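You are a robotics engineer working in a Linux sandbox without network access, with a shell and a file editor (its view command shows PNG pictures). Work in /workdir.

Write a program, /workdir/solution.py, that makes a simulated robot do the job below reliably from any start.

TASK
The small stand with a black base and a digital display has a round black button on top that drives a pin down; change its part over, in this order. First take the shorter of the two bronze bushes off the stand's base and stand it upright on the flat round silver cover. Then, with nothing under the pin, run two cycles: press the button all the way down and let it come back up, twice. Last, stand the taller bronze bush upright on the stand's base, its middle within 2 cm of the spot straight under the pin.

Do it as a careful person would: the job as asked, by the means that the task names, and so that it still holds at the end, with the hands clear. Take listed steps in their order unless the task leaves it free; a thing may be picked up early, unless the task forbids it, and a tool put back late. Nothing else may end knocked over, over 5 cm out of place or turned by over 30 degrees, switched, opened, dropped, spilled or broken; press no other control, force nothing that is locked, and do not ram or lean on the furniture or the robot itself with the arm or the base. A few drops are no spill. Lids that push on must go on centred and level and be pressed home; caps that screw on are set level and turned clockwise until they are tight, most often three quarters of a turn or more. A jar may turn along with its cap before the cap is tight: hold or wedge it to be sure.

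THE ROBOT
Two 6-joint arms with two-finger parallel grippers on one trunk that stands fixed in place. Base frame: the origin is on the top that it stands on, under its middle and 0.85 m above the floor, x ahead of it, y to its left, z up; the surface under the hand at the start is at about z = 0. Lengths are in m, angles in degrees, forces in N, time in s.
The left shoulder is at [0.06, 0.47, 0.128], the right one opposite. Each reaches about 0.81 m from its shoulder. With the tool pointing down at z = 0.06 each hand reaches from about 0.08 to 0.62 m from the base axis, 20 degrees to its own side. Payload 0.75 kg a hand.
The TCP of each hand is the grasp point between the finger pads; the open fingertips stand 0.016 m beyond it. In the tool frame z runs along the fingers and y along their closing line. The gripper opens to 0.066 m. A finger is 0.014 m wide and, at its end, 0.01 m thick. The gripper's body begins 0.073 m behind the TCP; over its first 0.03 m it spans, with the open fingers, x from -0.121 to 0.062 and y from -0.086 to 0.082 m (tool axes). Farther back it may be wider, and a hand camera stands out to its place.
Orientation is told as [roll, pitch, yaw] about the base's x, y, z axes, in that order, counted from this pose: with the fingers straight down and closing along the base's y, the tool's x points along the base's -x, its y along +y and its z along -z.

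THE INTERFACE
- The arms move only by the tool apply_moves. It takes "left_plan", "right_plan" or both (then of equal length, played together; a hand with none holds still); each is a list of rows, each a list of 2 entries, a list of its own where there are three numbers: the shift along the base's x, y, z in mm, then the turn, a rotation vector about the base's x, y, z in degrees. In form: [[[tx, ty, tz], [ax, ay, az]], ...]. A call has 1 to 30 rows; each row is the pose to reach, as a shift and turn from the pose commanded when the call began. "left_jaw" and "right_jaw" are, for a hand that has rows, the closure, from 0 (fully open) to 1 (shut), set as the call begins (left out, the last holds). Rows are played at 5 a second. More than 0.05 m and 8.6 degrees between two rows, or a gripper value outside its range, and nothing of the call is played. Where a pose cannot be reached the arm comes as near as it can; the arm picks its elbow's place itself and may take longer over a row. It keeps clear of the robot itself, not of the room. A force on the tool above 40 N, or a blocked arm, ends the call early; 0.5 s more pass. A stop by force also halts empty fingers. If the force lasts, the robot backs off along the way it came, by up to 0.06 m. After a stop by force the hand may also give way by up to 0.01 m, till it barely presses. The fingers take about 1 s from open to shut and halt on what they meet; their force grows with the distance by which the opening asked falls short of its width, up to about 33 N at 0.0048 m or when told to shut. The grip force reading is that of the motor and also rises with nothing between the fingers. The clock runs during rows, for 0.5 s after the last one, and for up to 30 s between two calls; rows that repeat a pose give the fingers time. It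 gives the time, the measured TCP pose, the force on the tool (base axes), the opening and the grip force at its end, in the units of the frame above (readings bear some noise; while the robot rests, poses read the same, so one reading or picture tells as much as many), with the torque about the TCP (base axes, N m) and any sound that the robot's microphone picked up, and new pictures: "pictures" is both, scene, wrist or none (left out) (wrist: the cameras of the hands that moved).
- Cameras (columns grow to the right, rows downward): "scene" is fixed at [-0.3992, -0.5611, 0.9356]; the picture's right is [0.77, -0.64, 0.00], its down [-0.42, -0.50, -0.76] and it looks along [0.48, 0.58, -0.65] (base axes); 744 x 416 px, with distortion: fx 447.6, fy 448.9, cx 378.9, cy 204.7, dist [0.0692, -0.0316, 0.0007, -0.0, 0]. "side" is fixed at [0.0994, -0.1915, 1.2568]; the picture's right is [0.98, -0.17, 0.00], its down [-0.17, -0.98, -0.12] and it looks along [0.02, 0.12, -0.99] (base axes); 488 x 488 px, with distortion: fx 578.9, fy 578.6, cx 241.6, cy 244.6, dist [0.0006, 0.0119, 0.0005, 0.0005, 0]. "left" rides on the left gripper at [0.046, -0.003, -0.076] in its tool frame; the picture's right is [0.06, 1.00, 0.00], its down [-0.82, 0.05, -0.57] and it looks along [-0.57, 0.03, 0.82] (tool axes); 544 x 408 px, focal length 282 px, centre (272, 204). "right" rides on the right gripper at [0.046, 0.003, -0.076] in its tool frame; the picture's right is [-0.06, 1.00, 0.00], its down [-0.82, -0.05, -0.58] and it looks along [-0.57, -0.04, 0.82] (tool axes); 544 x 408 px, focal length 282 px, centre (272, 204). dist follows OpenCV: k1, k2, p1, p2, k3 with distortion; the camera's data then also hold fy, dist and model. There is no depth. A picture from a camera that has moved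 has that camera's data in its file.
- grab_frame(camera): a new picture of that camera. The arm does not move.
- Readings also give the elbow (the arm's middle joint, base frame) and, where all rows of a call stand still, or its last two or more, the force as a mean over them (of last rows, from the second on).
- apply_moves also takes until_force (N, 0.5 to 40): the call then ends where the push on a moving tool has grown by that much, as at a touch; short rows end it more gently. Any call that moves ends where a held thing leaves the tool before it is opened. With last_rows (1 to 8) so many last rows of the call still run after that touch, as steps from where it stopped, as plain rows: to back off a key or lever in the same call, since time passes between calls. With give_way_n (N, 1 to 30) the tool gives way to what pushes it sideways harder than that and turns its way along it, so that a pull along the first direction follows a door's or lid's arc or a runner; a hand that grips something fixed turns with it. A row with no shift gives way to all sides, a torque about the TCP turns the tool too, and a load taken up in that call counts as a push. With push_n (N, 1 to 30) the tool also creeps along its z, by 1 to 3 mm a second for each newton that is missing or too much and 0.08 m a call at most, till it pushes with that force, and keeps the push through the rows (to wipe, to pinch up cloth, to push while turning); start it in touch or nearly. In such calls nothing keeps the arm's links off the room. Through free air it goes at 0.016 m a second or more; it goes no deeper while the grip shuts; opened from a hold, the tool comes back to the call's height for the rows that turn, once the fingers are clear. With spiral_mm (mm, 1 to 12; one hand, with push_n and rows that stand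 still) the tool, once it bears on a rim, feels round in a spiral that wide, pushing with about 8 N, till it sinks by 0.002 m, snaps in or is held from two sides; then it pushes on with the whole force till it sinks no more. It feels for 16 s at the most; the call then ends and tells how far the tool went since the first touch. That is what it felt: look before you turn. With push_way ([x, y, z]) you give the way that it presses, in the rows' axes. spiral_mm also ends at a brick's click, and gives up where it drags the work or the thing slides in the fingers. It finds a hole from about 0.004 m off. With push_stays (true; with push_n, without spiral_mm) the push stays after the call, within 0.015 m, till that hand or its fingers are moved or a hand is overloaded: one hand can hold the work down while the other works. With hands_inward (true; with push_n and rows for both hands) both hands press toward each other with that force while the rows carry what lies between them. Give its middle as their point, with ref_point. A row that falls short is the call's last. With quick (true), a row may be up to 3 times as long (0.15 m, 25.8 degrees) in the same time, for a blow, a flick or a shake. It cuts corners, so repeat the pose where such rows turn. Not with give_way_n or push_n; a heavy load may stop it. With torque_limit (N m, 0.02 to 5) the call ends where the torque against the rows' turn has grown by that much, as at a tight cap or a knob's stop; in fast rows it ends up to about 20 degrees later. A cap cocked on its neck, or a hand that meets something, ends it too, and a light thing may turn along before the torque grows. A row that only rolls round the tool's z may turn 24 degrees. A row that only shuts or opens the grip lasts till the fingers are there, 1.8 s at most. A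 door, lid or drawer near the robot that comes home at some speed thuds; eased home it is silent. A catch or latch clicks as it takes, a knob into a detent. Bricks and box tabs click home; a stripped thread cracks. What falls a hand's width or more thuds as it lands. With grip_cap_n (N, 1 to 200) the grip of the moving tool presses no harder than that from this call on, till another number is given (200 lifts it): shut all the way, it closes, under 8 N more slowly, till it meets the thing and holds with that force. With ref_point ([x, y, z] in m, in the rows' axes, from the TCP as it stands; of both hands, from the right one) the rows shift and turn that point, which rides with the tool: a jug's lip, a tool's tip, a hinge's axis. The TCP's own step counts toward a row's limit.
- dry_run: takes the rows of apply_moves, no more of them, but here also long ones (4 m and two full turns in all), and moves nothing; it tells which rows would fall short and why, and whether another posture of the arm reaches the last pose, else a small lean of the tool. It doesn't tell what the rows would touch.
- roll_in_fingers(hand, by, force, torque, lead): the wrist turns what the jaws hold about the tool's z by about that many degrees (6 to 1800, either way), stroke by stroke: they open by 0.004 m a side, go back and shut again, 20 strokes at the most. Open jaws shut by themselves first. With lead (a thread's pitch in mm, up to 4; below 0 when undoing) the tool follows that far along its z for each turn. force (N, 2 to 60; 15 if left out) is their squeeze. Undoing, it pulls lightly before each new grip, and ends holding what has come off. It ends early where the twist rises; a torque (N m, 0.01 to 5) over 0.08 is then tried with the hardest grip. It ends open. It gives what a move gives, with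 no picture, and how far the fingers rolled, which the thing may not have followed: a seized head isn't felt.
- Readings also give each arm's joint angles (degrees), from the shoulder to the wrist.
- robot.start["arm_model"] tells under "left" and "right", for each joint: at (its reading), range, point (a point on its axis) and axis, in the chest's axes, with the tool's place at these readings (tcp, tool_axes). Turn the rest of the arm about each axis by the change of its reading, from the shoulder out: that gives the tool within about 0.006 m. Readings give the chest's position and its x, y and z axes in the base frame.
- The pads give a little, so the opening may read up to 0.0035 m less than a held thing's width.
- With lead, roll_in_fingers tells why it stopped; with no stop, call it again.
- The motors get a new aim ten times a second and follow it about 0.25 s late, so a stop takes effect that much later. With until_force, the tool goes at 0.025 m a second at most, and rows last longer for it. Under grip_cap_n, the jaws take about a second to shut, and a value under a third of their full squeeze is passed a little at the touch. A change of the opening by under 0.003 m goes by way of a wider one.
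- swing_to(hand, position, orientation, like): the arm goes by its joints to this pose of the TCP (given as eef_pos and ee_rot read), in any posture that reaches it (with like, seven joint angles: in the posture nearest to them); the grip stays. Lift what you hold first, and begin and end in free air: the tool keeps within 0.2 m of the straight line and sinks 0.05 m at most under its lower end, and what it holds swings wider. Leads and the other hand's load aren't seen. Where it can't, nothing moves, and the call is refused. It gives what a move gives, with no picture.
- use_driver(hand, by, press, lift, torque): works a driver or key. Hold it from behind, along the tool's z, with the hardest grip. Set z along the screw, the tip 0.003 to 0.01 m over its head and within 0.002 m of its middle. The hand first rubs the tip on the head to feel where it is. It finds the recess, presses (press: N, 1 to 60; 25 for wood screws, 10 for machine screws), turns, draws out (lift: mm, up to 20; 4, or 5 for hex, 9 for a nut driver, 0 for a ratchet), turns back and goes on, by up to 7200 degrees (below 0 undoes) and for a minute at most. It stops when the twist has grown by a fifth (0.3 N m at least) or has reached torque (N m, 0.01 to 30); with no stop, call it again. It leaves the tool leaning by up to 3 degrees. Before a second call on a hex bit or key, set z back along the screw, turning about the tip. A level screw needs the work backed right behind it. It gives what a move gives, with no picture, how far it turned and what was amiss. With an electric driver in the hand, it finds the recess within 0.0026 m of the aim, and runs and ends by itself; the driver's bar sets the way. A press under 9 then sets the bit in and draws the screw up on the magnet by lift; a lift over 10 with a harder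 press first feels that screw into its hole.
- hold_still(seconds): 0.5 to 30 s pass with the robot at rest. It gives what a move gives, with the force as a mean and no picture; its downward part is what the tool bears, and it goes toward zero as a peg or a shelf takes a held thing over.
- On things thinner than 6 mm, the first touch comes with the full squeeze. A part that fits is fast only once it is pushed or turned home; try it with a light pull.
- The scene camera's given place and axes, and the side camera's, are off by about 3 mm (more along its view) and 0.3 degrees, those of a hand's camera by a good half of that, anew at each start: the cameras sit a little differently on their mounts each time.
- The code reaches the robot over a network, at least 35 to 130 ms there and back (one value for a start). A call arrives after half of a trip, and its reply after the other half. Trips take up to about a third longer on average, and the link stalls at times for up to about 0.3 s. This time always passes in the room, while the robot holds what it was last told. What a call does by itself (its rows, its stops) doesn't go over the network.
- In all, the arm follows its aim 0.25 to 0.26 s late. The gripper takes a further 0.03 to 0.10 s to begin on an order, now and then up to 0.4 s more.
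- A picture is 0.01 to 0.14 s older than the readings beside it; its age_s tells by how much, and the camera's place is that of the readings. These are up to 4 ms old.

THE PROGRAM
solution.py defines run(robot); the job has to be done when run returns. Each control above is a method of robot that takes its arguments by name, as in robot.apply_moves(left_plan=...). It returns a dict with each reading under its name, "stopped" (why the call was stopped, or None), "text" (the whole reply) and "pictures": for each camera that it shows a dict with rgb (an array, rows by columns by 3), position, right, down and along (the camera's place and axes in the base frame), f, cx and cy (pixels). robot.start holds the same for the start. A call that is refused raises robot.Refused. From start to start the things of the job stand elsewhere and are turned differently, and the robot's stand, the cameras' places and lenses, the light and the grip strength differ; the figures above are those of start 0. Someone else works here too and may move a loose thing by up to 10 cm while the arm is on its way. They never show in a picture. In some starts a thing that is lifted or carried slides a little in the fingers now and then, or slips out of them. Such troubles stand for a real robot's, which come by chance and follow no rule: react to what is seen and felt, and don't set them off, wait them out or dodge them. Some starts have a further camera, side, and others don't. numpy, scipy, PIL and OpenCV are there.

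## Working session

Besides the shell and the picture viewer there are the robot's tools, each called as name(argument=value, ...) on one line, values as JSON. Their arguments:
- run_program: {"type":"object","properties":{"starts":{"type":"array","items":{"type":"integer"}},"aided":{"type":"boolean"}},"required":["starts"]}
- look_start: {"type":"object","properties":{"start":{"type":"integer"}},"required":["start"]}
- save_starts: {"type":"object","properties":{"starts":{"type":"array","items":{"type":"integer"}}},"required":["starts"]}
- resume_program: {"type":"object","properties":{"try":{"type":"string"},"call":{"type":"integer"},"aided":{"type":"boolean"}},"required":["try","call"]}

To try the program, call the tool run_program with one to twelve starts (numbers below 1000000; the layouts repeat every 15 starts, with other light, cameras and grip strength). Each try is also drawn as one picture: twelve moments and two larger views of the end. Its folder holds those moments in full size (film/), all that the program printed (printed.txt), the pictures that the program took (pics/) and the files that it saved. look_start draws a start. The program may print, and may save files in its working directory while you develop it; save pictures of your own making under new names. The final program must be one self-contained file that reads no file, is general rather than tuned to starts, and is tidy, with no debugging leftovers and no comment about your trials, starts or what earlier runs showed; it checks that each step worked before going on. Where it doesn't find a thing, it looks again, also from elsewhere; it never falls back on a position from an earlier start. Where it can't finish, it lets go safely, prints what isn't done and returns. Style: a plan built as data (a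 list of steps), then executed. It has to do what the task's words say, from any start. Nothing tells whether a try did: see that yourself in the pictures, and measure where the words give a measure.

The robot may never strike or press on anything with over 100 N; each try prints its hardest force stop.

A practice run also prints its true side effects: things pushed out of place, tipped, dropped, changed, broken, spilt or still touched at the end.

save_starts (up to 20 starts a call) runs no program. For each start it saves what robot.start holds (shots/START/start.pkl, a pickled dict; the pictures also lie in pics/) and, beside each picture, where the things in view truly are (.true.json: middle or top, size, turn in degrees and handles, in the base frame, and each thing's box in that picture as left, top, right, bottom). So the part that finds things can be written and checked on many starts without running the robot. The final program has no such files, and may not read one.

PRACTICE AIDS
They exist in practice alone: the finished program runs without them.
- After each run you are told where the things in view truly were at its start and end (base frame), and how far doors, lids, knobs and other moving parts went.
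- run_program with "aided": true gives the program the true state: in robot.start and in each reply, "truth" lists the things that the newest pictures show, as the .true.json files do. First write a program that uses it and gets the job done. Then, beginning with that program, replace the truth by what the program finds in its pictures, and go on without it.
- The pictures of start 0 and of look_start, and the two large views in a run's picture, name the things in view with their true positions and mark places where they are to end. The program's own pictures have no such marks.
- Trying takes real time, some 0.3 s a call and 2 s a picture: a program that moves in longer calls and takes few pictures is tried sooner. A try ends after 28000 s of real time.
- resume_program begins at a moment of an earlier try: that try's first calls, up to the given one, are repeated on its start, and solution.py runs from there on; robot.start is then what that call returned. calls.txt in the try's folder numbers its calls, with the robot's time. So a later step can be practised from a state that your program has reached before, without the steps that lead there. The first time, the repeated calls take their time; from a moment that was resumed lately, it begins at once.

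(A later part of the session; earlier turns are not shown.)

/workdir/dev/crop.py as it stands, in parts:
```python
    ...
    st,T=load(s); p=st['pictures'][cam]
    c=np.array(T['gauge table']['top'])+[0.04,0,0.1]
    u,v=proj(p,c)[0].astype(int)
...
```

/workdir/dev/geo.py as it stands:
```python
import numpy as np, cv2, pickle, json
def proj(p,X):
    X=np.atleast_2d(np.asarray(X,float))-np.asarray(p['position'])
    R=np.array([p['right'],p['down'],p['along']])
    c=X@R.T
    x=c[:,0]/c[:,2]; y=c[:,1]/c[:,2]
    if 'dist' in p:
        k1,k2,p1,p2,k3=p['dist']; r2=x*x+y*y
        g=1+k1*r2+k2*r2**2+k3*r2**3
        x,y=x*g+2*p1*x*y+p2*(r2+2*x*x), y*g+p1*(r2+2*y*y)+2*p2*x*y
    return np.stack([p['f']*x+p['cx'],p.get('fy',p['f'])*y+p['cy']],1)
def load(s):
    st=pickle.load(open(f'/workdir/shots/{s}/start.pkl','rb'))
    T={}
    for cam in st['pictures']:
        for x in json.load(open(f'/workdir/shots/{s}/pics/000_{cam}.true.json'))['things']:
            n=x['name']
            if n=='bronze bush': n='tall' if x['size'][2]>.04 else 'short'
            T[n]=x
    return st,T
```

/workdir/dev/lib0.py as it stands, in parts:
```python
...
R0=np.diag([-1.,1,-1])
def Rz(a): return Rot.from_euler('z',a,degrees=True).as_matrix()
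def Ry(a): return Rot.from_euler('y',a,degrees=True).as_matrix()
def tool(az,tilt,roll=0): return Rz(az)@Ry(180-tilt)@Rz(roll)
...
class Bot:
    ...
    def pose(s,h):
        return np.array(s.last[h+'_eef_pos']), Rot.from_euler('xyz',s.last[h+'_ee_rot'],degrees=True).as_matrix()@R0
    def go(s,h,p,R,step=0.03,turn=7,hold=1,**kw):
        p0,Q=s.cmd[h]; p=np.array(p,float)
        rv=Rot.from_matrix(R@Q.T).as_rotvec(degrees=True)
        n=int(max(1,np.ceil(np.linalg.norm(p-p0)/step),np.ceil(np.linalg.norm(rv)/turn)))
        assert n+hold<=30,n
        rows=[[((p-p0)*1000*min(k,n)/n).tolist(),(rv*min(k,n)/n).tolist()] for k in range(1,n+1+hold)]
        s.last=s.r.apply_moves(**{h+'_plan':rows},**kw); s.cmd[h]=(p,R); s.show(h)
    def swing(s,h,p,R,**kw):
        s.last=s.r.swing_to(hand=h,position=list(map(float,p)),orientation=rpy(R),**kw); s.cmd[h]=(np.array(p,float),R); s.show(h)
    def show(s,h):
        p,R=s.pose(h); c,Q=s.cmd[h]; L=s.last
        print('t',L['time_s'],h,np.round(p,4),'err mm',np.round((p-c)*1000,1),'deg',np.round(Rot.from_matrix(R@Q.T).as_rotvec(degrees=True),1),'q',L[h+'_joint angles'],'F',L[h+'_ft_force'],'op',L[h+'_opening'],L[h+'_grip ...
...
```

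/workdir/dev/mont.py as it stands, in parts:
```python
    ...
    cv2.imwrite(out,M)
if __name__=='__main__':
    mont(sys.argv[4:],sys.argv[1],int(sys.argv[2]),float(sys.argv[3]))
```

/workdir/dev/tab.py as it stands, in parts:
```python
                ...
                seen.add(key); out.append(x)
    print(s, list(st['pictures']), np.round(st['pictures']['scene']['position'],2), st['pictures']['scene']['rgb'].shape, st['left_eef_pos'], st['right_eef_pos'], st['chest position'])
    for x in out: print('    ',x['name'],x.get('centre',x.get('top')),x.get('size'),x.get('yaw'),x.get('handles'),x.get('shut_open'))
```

View /workdir/dev/m1.png

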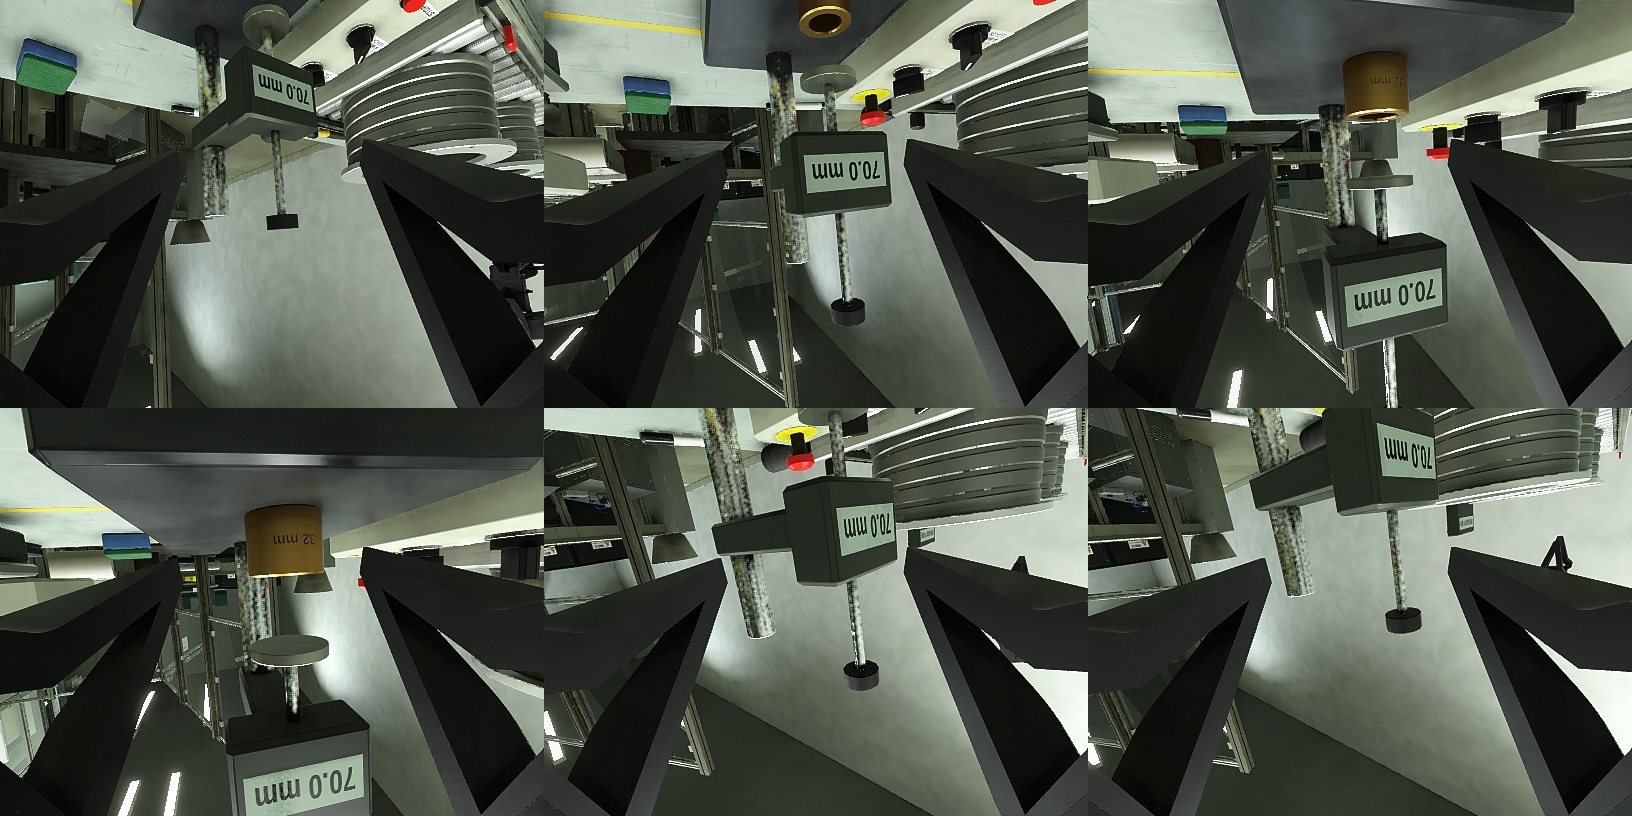

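View /workdir/dev/m2.png

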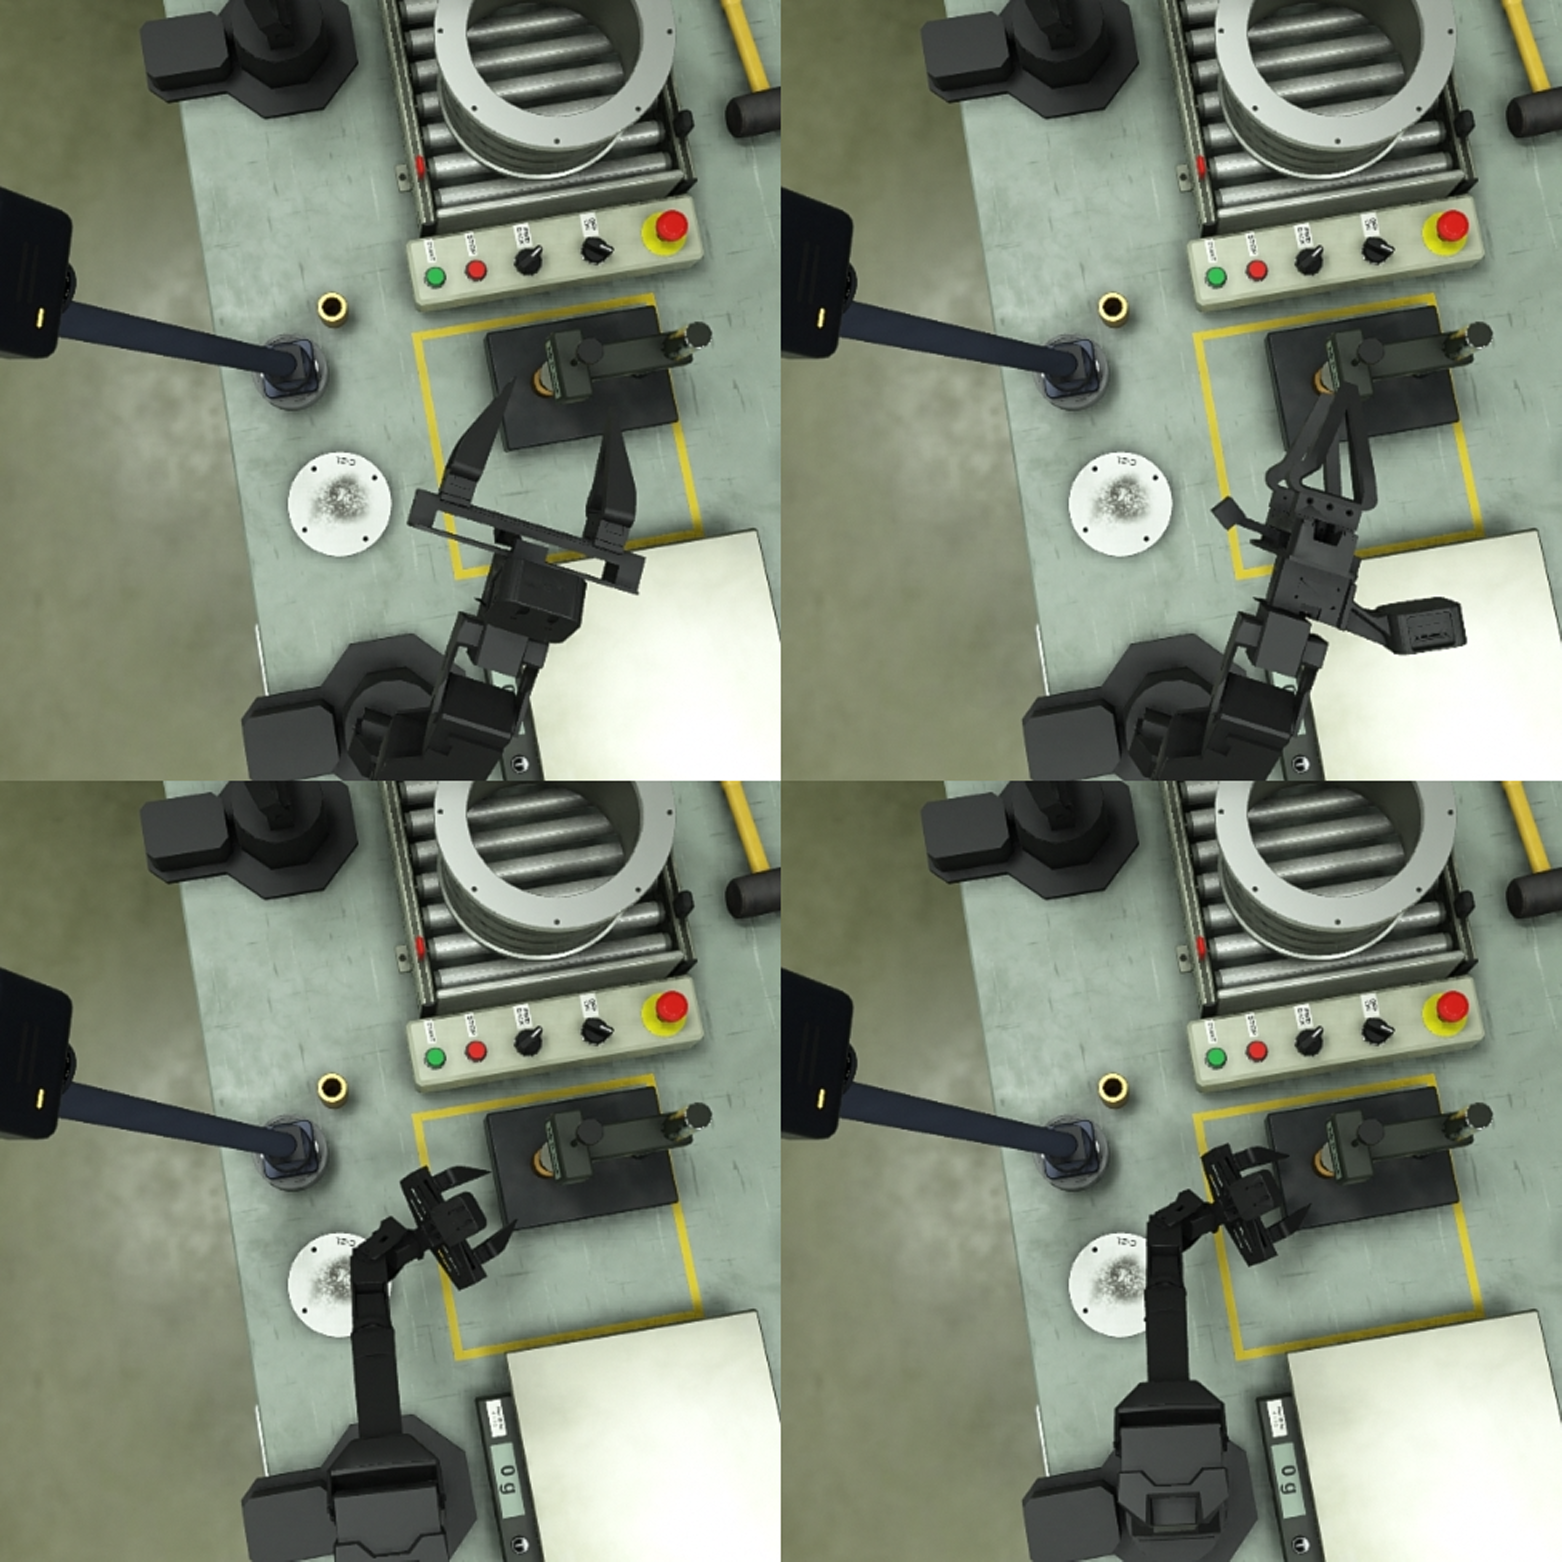

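```bash
cd /workdir; cat > dev/rect.py <<'E'
import sys; sys.path.insert(0,'dev')
from geo import *; from lib0 import *
L=pickle.load(open('runs/003_start0/log.pkl','rb'))
out=[]
for k,ax in((0,1),(2,0)):
    e=L[k]; r=e['read']; p=np.array(r['right_eef_pos']); R=Rot.from_euler('xyz',r['right_ee_rot'],degrees=True).as_matrix()@R0
    s=3000; a=np.arange(-.14,.11,1/s); z=np.arange(.04,-.26,-1/s)
    A,Z=np.meshgrid(a,z); X=p+A.reshape(-1,1)*R[:,ax]+Z.reshape(-1,1)*R[:,2]
    uv=proj(e['pic'],X).astype(np.float32).reshape(*A.shape,2)
    im=cv2.remap(e['pic']['rgb'][...,::-1],uv[...,0],uv[...,1],cv2.INTER_CUBIC)
    im=(255*(im/255.)**0.6).astype(np.uint8)
    for g in range(-140,110,20):
        x=int((g/1000+.14)*s); cv2.line(im,(x,0),(x,2000),(0,0,255) if g==0 else (255,128,0),1); cv2.putText(im,str(g),(x+2,12),0,.4,(0,0,255))
    for g in range(-260,41,20):
        y=int((.04-g/1000)*s); cv2.line(im,(0,y),(2000,y),(0,0,255) if g==0 else (255,128,0),1); cv2.putText(im,str(g),(2,y-2),0,.4,(0,0,255))
    out.append(im)
cv2.imwrite('dev/m1.png',np.hstack(out))
E
python3 dev/rect.py
```

```text
(no output)
```

View /workdir/dev/m1.png

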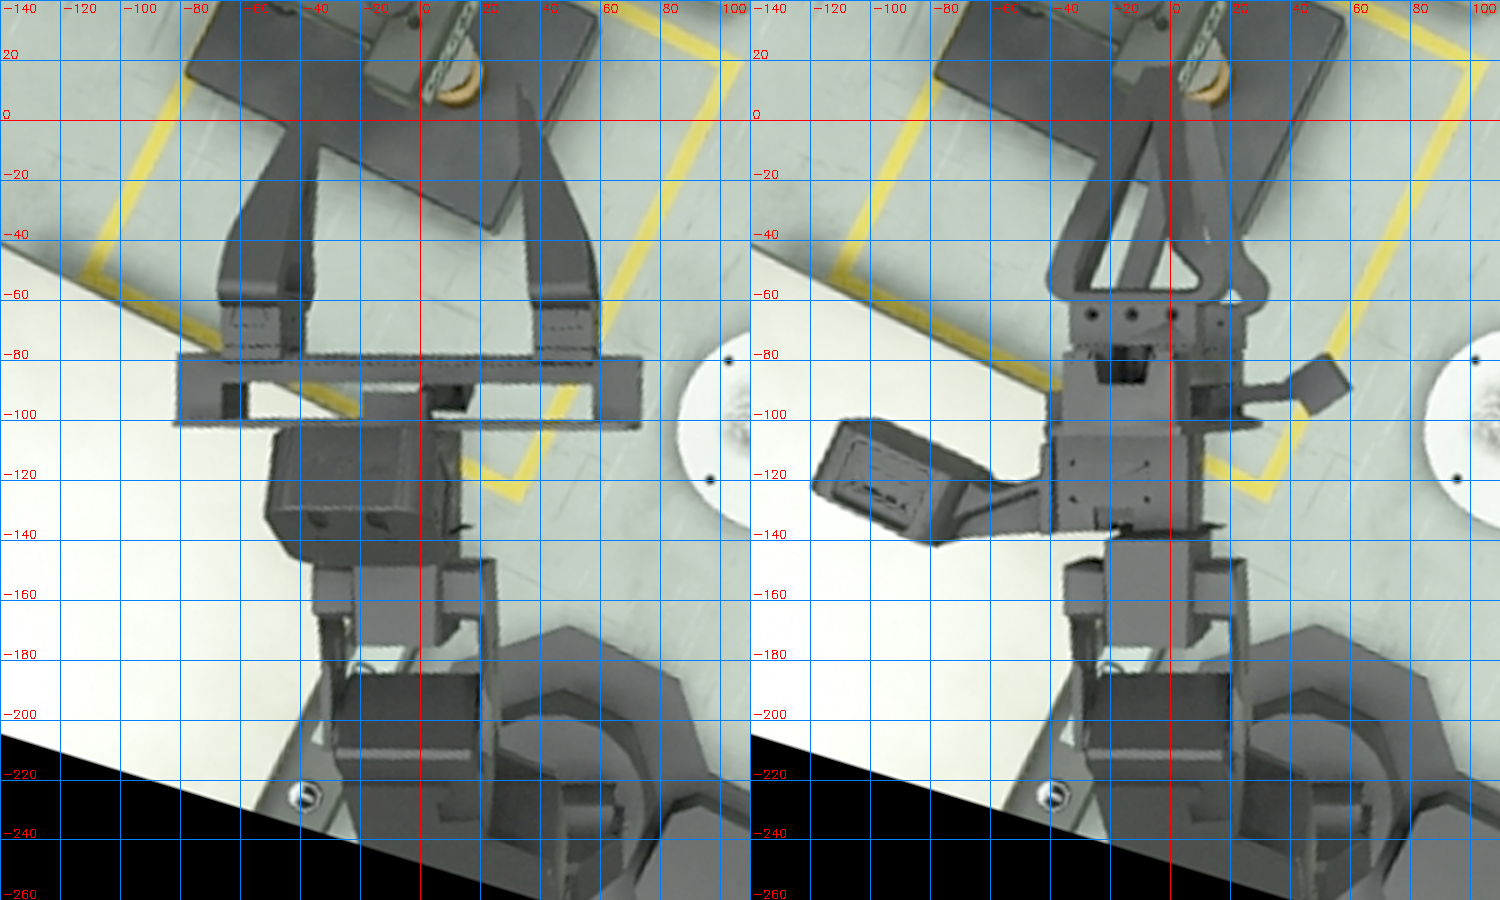

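```bash
cd /workdir; cat > dev/zoom.py <<'E'
import cv2, sys, numpy as np
def zoom(f,x0,y0,x1,y1,s,g=0.6):
    im=cv2.imread(f) if isinstance(f,str) else f
    im=im[y0:y1,x0:x1]; im=cv2.resize(im,None,fx=s,fy=s,interpolation=cv2.INTER_CUBIC)
    im=(255*(im/255.)**g).astype(np.uint8)
    for x in range((x0+19)//20*20,x1,20):
        X=int((x-x0+.5)*s); cv2.line(im,(X,0),(X,8),(0,0,255)); cv2.putText(im,str(x),(X-10,20),0,.35,(0,0,255))
        for y in range((y0+19)//20*20,y1,20): cv2.circle(im,(X,int((y-y0+.5)*s)),1,(0,0,255),-1)
    for y in range((y0+19)//20*20,y1,20):
        Y=int((y-y0+.5)*s); cv2.putText(im,str(y),(0,Y+3),0,.35,(0,0,255))
    return im
E
python3 - <<'E'
import sys; sys.path.insert(0,'dev')
from zoom import *
d='runs/003_start0/pics/'
cv2.imwrite('dev/m1.png',np.hstack([zoom(d+'014_right.png',150,0,380,340,3),zoom(d+'026_right.png',150,0,380,340,3)]))
cv2.imwrite('dev/m2.png',zoom(d+'017_right.png',100,0,500,408,3))
E
```

```text
(no output)
```

View /workdir/dev/m1.png

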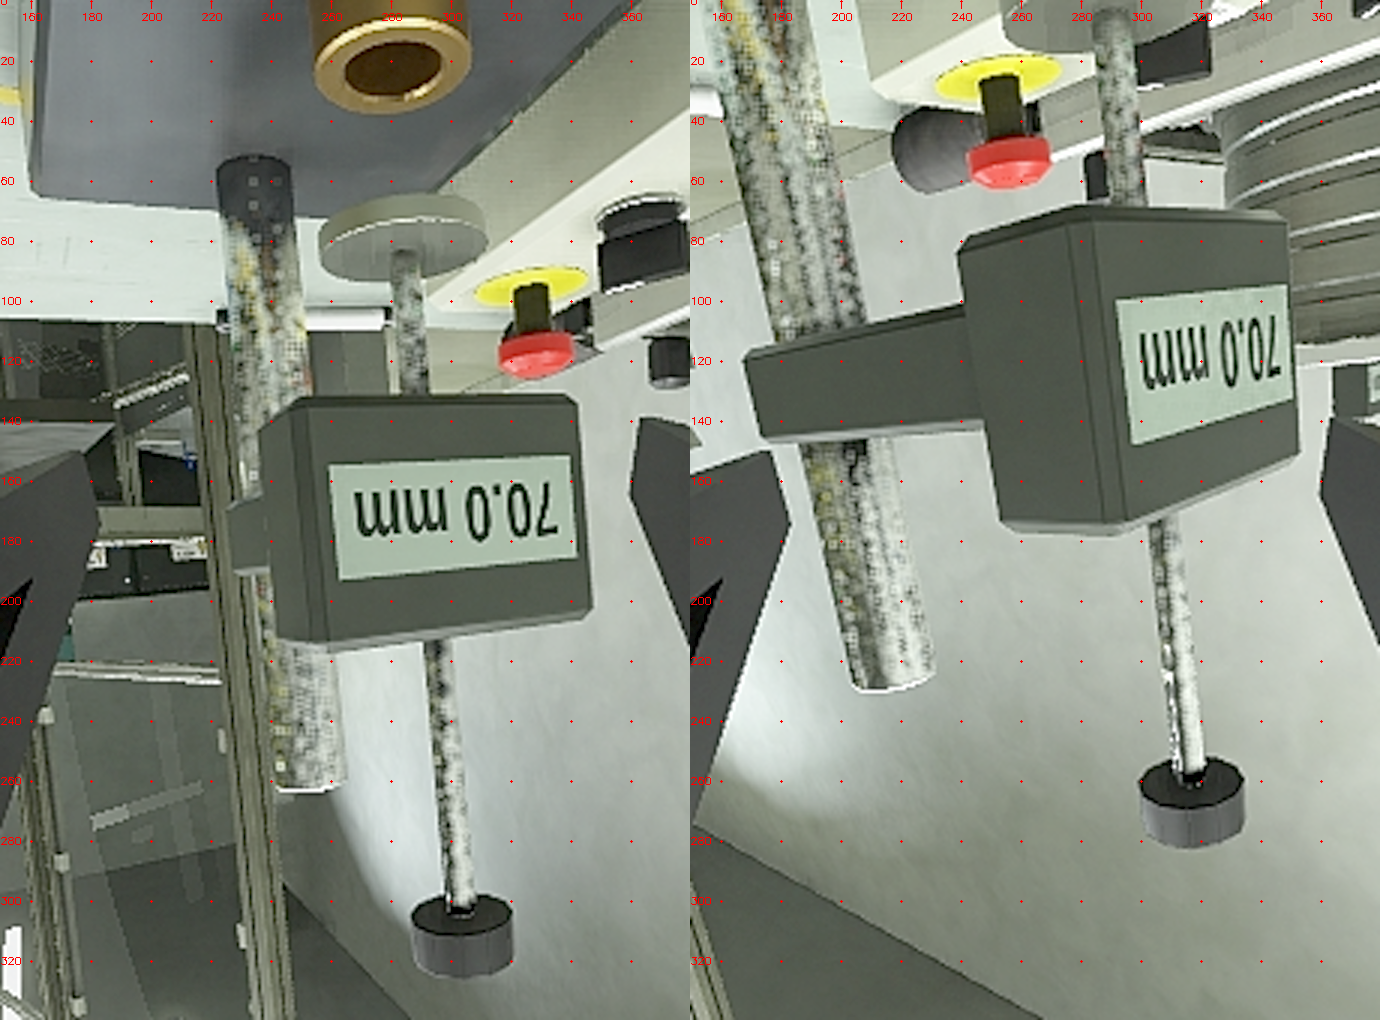

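View /workdir/dev/m2.png

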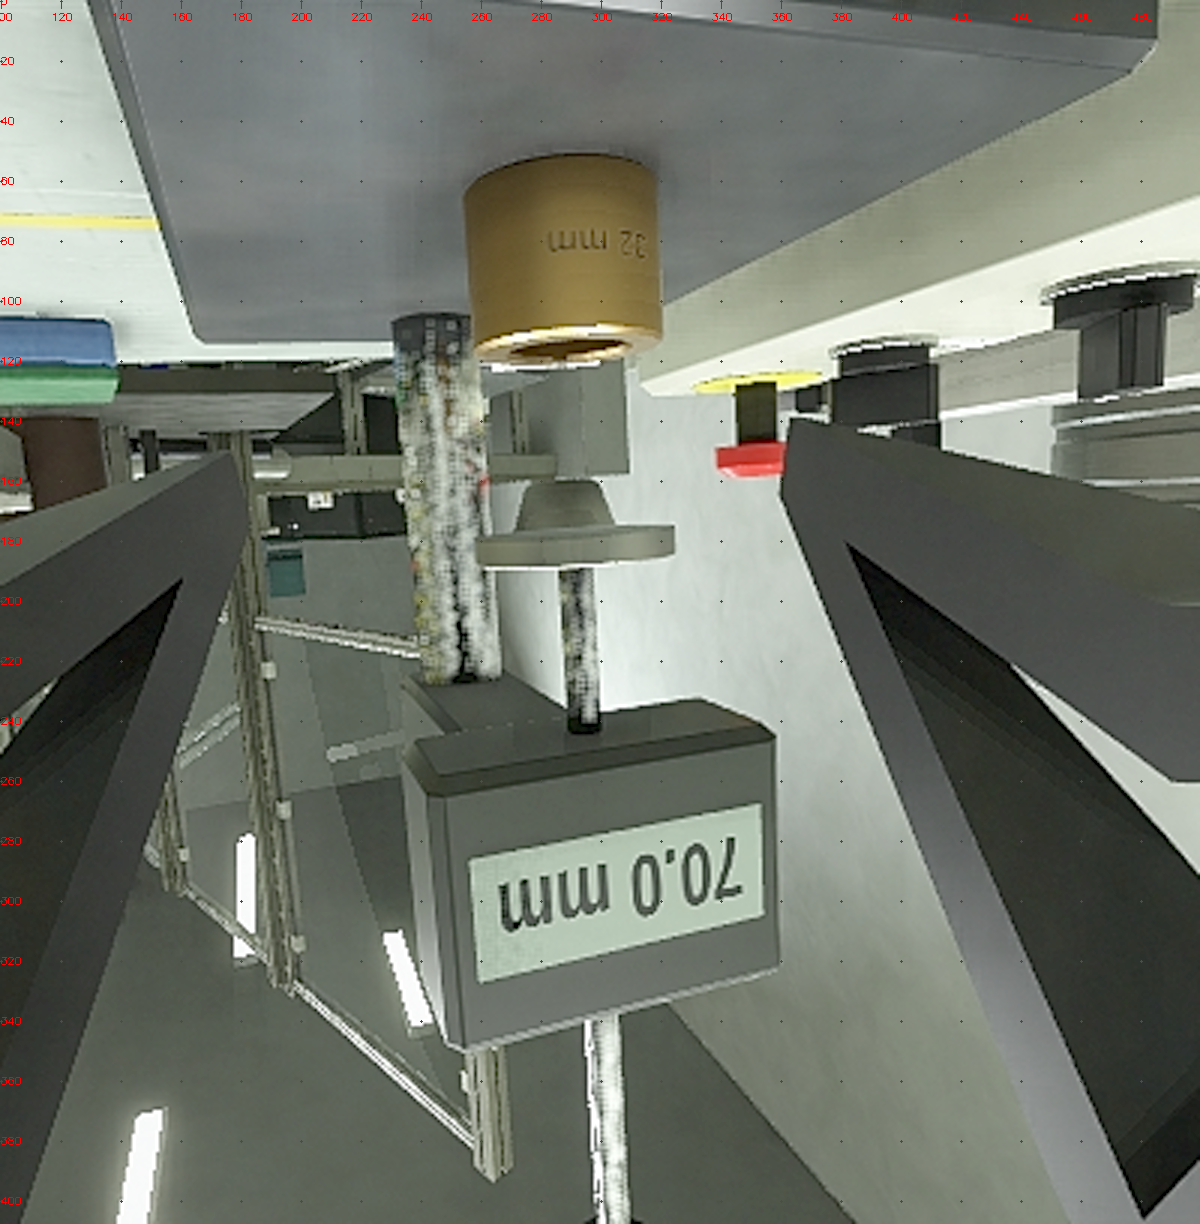

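```bash
cd /workdir; cat > dev/ba.py <<'E'
import sys; sys.path.insert(0,'dev')
from geo import *; from lib0 import *
from scipy.optimize import least_squares
d='runs/003_start0/pics/'
names=dict(dx=-.02,dw=.033,dl=.17,dh=.195,hx=-.02,hb=.02,hw=.04,hl=.155,hh=.21,kz=.296,cx=.13,fz=.118)
def pts(m):
    return dict(d00=[m['dx'],-m['dw'],m['dl']],d10=[m['dx'],m['dw'],m['dl']],d11=[m['dx'],m['dw'],m['dh']],d01=[m['dx'],-m['dw'],m['dh']],
      knob=[0,0,m['kz']],bt=[-.003,0,.077],bb=[-.003,0,.045],foot=[0,0,m['fz']],br=[.161,-.079,.045],fl=[-.067,.079,.045],cb=[m['cx'],0,.045],ct=[m['cx'],0,.285],
      h00=[m['hx'],-m['hw'],m['hl']],h10=[m['hx'],m['hw'],m['hl']],h11=[m['hx'],m['hw'],m['hh']],h01=[m['hx'],-m['hw'],m['hh']],
      b00=[m['hb'],-m['hw'],m['hl']],b10=[m['hb'],m['hw'],m['hl']],b01=[m['hb'],-m['hw'],m['hh']])
obs={'014':dict(d00=(259.3,154.3),d10=(339.5,151.3),d11=(341.8,185),d01=(262.5,192.5),knob=(303.3,303.5),bt=(280.7,21.5),foot=(284,79),br=(162,64),cb=(234.3,57),ct=(253.7,260),h00=(250,131.5),h10=(342,131),h11=(347,203),h01=(255,216)),
'026':dict(d00=(291.5,99.3),d10=(348.8,94.3),d11=(351.2,129),d01=(296.8,148),knob=(316.8,260.5),ct=(216.5,225),h00=(280,68),h01=(290,178),b00=(239,80),b01=(253.5,177),h10=(349,70),h11=(353,151)),
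'017':dict(d00=(256,286),d10=(353.3,267.3),d11=(354,304.3),d01=(259.3,327.5),h10=(358.5,243),h11=(359,323),h00=(244,262),h01=(252,351),b10=(335,232.5),b00=(234,246),foot=(291.7,181),bt=(289,114.5),bb=(286.5,63),br=(164,113.7),fl=(483,22))}
P={k:json.load(open(d+k+'_right.json')) for k in obs}
O=np.array([.333,-.074,0])
def cam(k,x):
    p=dict(P[k]); R=Rot.from_rotvec(x[3:]).as_matrix()
    p['position']=np.array(p['position'])+x[:3]
    for a in('right','down','along'): p[a]=R@np.array(p[a])
    return p
def res(x):
    m=dict(zip(names,x[18:])); Q=pts(m); r=[]
    for i,k in enumerate(obs):
        p=cam(k,x[6*i:6*i+6])
        for n,uv in obs[k].items(): r+=list((proj(p,O+Q[n])[0]-uv)*(1 if n[0]=='d' else .5))
    return np.array(r)
o=least_squares(res,np.r_[np.zeros(18),list(names.values())],loss='soft_l1')
print({k:round(v,4) for k,v in zip(names,o.x[18:])}, np.abs(o.fun).max(), o.fun.std())
for i,k in enumerate(obs):
    x=o.x[6*i:6*i+6]; p=P[k]; R=Rot.from_rotvec(x[3:]).as_matrix()
    # tcp in camera frame
    A=np.array([[-.06,1,0],[-.82,-.05,-.58],[-.57,-.04,.82]]); t=A@-np.array([.046,.003,-.076])
    v=np.array([p['right'],p['down'],p['along']]).T@t
    print(k,'cam shift mm',np.round(x[:3]*1000,1),'rot',np.round(np.degrees(x[3:]),2),'tcp shift',np.round((x[:3]+R@v-v)*1000,1))
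    c=cam(k,x); dep=lambda X:(O+X-c['position'])@c['along']
    print('   depth knob',dep([0,0,.3])/282.4,'foot',dep([0,0,.118])/282.4,'bush',dep([-.003,0,.077])/282.4)
E
python3 dev/ba.py
```

```text
{'dx': np.float64(-0.0187), 'dw': np.float64(0.0333), 'dl': np.float64(0.1781), 'dh': np.float64(0.204), 'hx': np.float64(-0.0168), 'hb': np.float64(0.0138), 'hw': np.float64(0.0388), 'hl': np.float64(0.1623), 'hh': np.float64(0.2197), 'kz': np.float64(0.2974), 'cx': np.float64(0.1227), 'fz': np.float64(0.1185)} 2.610163124742712 0.4530555628187593
014 cam shift mm [-8.1 -0.   2.4] rot [ 0.95  2.2  -0.84] tcp shift [-7.6 -1.2 -0.1]
   depth knob 0.0008143562663378319 foot 0.0007786640043280099 bush 0.0007608075163195718
026 cam shift mm [-2.7 -0.8  1.5] rot [ 1.68  1.37 -1.17] tcp shift [-0.9 -2.6  2. ]
   depth knob 0.0007880019709142003 foot 0.0005965240192786788 bush 0.0005464023488450376
017 cam shift mm [-6.5 -3.   1.8] rot [ 0.68  2.32 -0.52] tcp shift [-6.  -3.8 -1.3]
   depth knob 0.0007461006264360003 foot 0.0006630689750042215 bush 0.0006343283407648699
```

```bash
cd /workdir; cat > dev/top.py <<'E'
import sys; sys.path.insert(0,'dev')
from geo import *
def top(p,z,s=1000,xr=(-.2,.65),yr=(-.65,.65)):
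    X,Y=np.meshgrid(np.arange(xr[1],xr[0],-1/s),np.arange(yr[1],yr[0],-1/s),indexing='ij')
    uv=proj(p,np.stack([X.ravel(),Y.ravel(),np.full(X.size,z)],1)).astype(np.float32).reshape(*X.shape,2)
    im=cv2.remap(p['rgb'][...,::-1],uv[...,0],uv[...,1],cv2.INTER_CUBIC)
    for g in np.arange(-.6,.7,.1):
        c=int((yr[1]-g)*s); r=int((xr[1]-g)*s)
        cv2.line(im,(c,0),(c,3000),(255,0,0),1); cv2.putText(im,'%.1f'%g,(c+2,12),0,.45,(0,0,255))
        cv2.line(im,(0,r),(3000,r),(255,0,0),1); cv2.putText(im,'%.1f'%g,(2,r-2),0,.45,(0,0,255))
    return im
if __name__=='__main__':
    st,T=load(5); cv2.imwrite('dev/m1.png',top(st['pictures']['side'],0.05))
    # mast, on the plane y = 0
    out=[]
    for s,c in((7,'scene'),(21,'scene')):
        st,T=load(s); p=st['pictures'][c]
        Z,X=np.meshgrid(np.arange(.9,-.05,-.001),np.arange(-.4,.2,.001),indexing='ij')
        uv=proj(p,np.stack([X.ravel(),0*X.ravel(),Z.ravel()],1)).astype(np.float32).reshape(*X.shape,2)
        im=cv2.remap(p['rgb'][...,::-1],uv[...,0],uv[...,1],cv2.INTER_CUBIC)
        for g in np.arange(-.4,.9,.1):
            c=int((g+.4)*1000); r=int((.9-g)*1000)
            cv2.line(im,(c,0),(c,3000),(255,0,0),1); cv2.putText(im,'%.1f'%g,(c+2,12),0,.45,(0,0,255))
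            cv2.line(im,(0,r),(3000,r),(255,0,0),1); cv2.putText(im,'%.1f'%g,(2,r-2),0,.45,(0,0,255))
        out.append(im)
    cv2.imwrite('dev/m2.png',np.hstack(out))
    for s in range(15):
        st,T=load(s); 
        t=json.load(open(f'shots/{s}/pics/000_left.true.json'))['things']+json.load(open(f'shots/{s}/pics/000_scene.true.json'))['things']
        rings=sorted({tuple(x['centre']) for x in t if x['name']=='metal ring'},key=lambda c:c[1])
        print(s,'ring',rings[0],'scale',T.get('bench scale',{}).get('centre'),'stand',T['gauge table']['top'][:2],'tall',T['tall']['centre'][:2],'cover',T['bearing cover']['centre'][:2])
E
python3 dev/top.py
```

```text
0 ring (0.39, 0.325, 0.135) scale [0.372, -0.469, 0.03] stand [0.333, -0.074] tall [0.069, 0.074] cover [0.035, -0.184]
1 ring (0.39, 0.225, 0.135) scale None stand [0.333, -0.284] tall [0.135, -0.099] cover [0.152, -0.283]
2 ring (0.39, 0.325, 0.135) scale [0.41, -0.535, 0.03] stand [0.371, -0.14] tall [0.173, -0.089] cover [0.093, -0.244]
3 ring (0.39, 0.325, 0.135) scale [0.372, -0.46, 0.03] stand [0.333, -0.065] tall [0.061, 0.137] cover [0.117, -0.171]
4 ring (0.39, 0.425, 0.135) scale [0.372, -0.51, 0.03] stand [0.333, -0.115] tall [0.091, -0.074] cover [0.162, -0.206]
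5 ring (0.39, 0.325, 0.135) scale [0.372, -0.483, 0.03] stand [0.333, -0.088] tall [0.151, -0.005] cover [0.048, -0.237]
6 ring (0.39, 0.425, 0.135) scale [0.372, -0.322, 0.03] stand [0.333, 0.073] tall [0.054, 0.165] cover [0.151, 0.032]
7 ring (0.39, 0.475, 0.135) scale [0.372, -0.445, 0.03] stand [0.333, -0.05] tall [0.117, 0.087] cover [0.093, -0.175]
8 ring (0.39, 0.425, 0.135) scale [0.372, -0.525, 0.03] stand [0.333, -0.13] tall [0.071, -0.055] cover [0.044, -0.251]
9 ring (0.39, 0.225, 0.135) scale [0.372, -0.565, 0.03] stand [0.333, -0.17] tall [0.127, -0.069] cover [0.088, -0.186]
10 ring (0.39, 0.375, 0.135) scale [0.372, -0.571, 0.03] stand [0.333, -0.176] tall [0.052, -0.101] cover [0.067, -0.271]
11 ring (0.39, 0.325, 0.135) scale [0.372, -0.468, 0.03] stand [0.333, -0.073] tall [0.156, -0.005] cover [0.066, -0.289]
12 ring (0.39, 0.425, 0.135) scale [0.372, -0.52, 0.03] stand [0.333, -0.125] tall [0.098, 0.049] cover [0.065, -0.165]
13 ring (0.39, 0.325, 0.135) scale [0.372, -0.424, 0.03] stand [0.333, -0.029] tall [0.138, 0.192] cover [0.108, -0.133]
14 ring (0.39, 0.225, 0.135) scale [0.372, -0.58, 0.03] stand [0.333, -0.185] tall [0.161, -0.061] cover [0.109, -0.218]
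```

View /workdir/dev/m1.png

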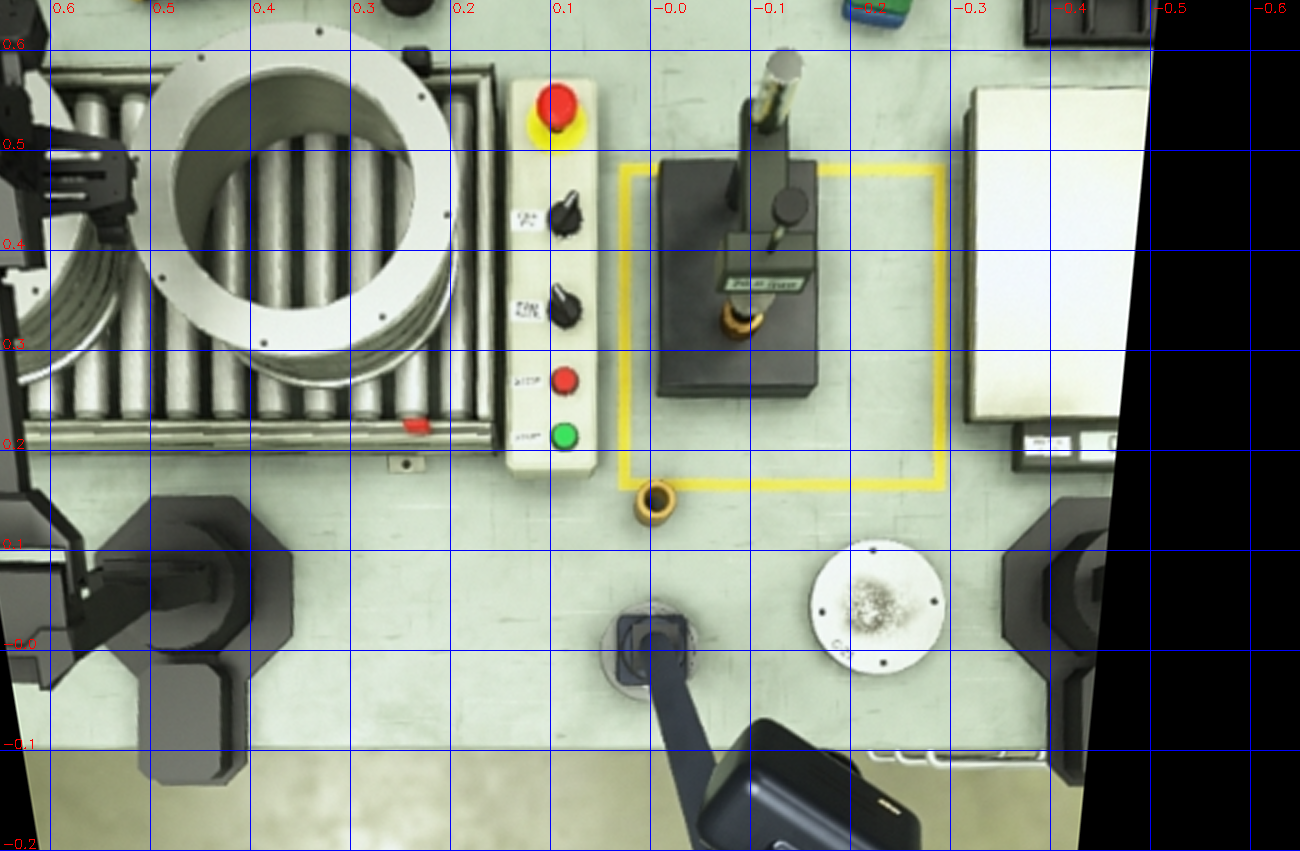

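View /workdir/dev/m2.png

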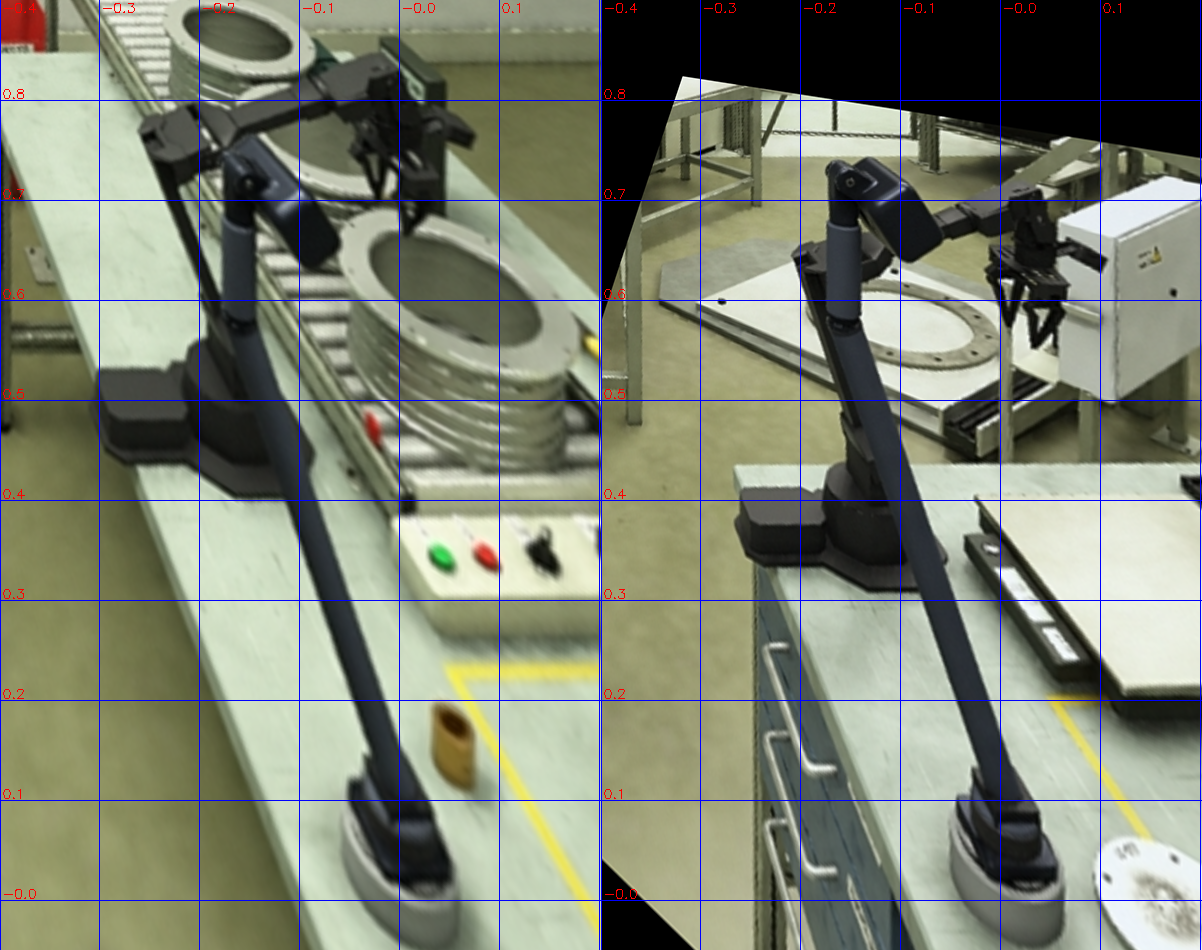

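```bash
cd /workdir; cat >> dev/lib0.py <<'E'
UP,FORE,TL,OFF=np.hypot(.3,.06),.3,.2,np.degrees(np.arctan2(.06,.3))
def ik(h,p,R,flip):
    s=1 if h=='right' else -1
    w=np.array(p)-TL*R[:,2]-[.06,-.47*s,.128]; a=np.degrees(np.arctan2(w[1],w[0])); r=np.hypot(w[0],w[1]); d=np.hypot(r,w[2])
    al=np.degrees(np.arccos((UP**2+d*d-FORE**2)/(2*UP*d))); be=np.degrees(np.arccos((FORE**2+d*d-UP**2)/(2*FORE*d))); ph=np.degrees(np.arctan2(r,w[2]))
    q1=ph-al-OFF; q3=ph+be-q1
    e=Rot.from_matrix((Rz(a)@Ry(q1+q3)).T@R).as_euler('ZYZ',degrees=True)
    if flip: e=np.array([e[0]+180,-e[1],e[2]+180])
    e=(e+180)%360-180
    return np.array([s*a,q1,0,q3,s*e[0],e[1],s*e[2]])
E
cat dev/lib0.py > solution.py; cat >> solution.py <<'E'
def run(robot):
    b=Bot(robot); h='right'; D=[]
    def rec():
        q=ik(h,*b.cmd[h],True); D.append((b.cmd[h],q,{k:v for k,v in b.last.items() if k!='pictures'}))
        print('     dq',np.round(np.array(b.last[h+'_joint angles'])-q,2), 'ik(read)-q',np.round(ik(h,*b.pose(h),True)-b.last[h+'_joint angles'],2))
    p=np.array([0.24,-0.12,0.20]); R=tool(20,64)
    b.swing(h,p,R,like=ik(h,p,R,True).tolist()); rec(); print(b.last['text'])
    r=robot.dry_run(right_plan=[[[-100,0,0],[0,0,0]],[[-200,100,-100],[0,0,0]],[[-50,0,0],[0,0,60]],[[900,0,0],[0,0,0]]]); print({k:v for k,v in r.items()})
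    r=robot.dry_run(right_plan=[[[-10,0,0],[0,0,0]]]); print({k:v for k,v in r.items()})
    p=np.array([0.24,-0.12,0.12]); b.go(h,p,R); rec()
    for ax in (2,0,1):
        for d in [3]*6+[-3]*6:
            p=p.copy(); p[ax]+=d/1000; b.go(h,p,R,hold=0); rec()
    b.last=robot.hold_still(seconds=2); b.show(h); rec()
    for hold in (0,1,3,6):
        b.go(h,p+[0,0,.05],R,hold=hold); rec(); b.go(h,p,R,hold=hold); rec()
    b.go(h,p+[0,0,.05],R,step=.005); rec(); b.go(h,p,R,step=.005); rec()
    pickle.dump(D,open('D.pkl','wb'))
E
```

```text
(no output)
```

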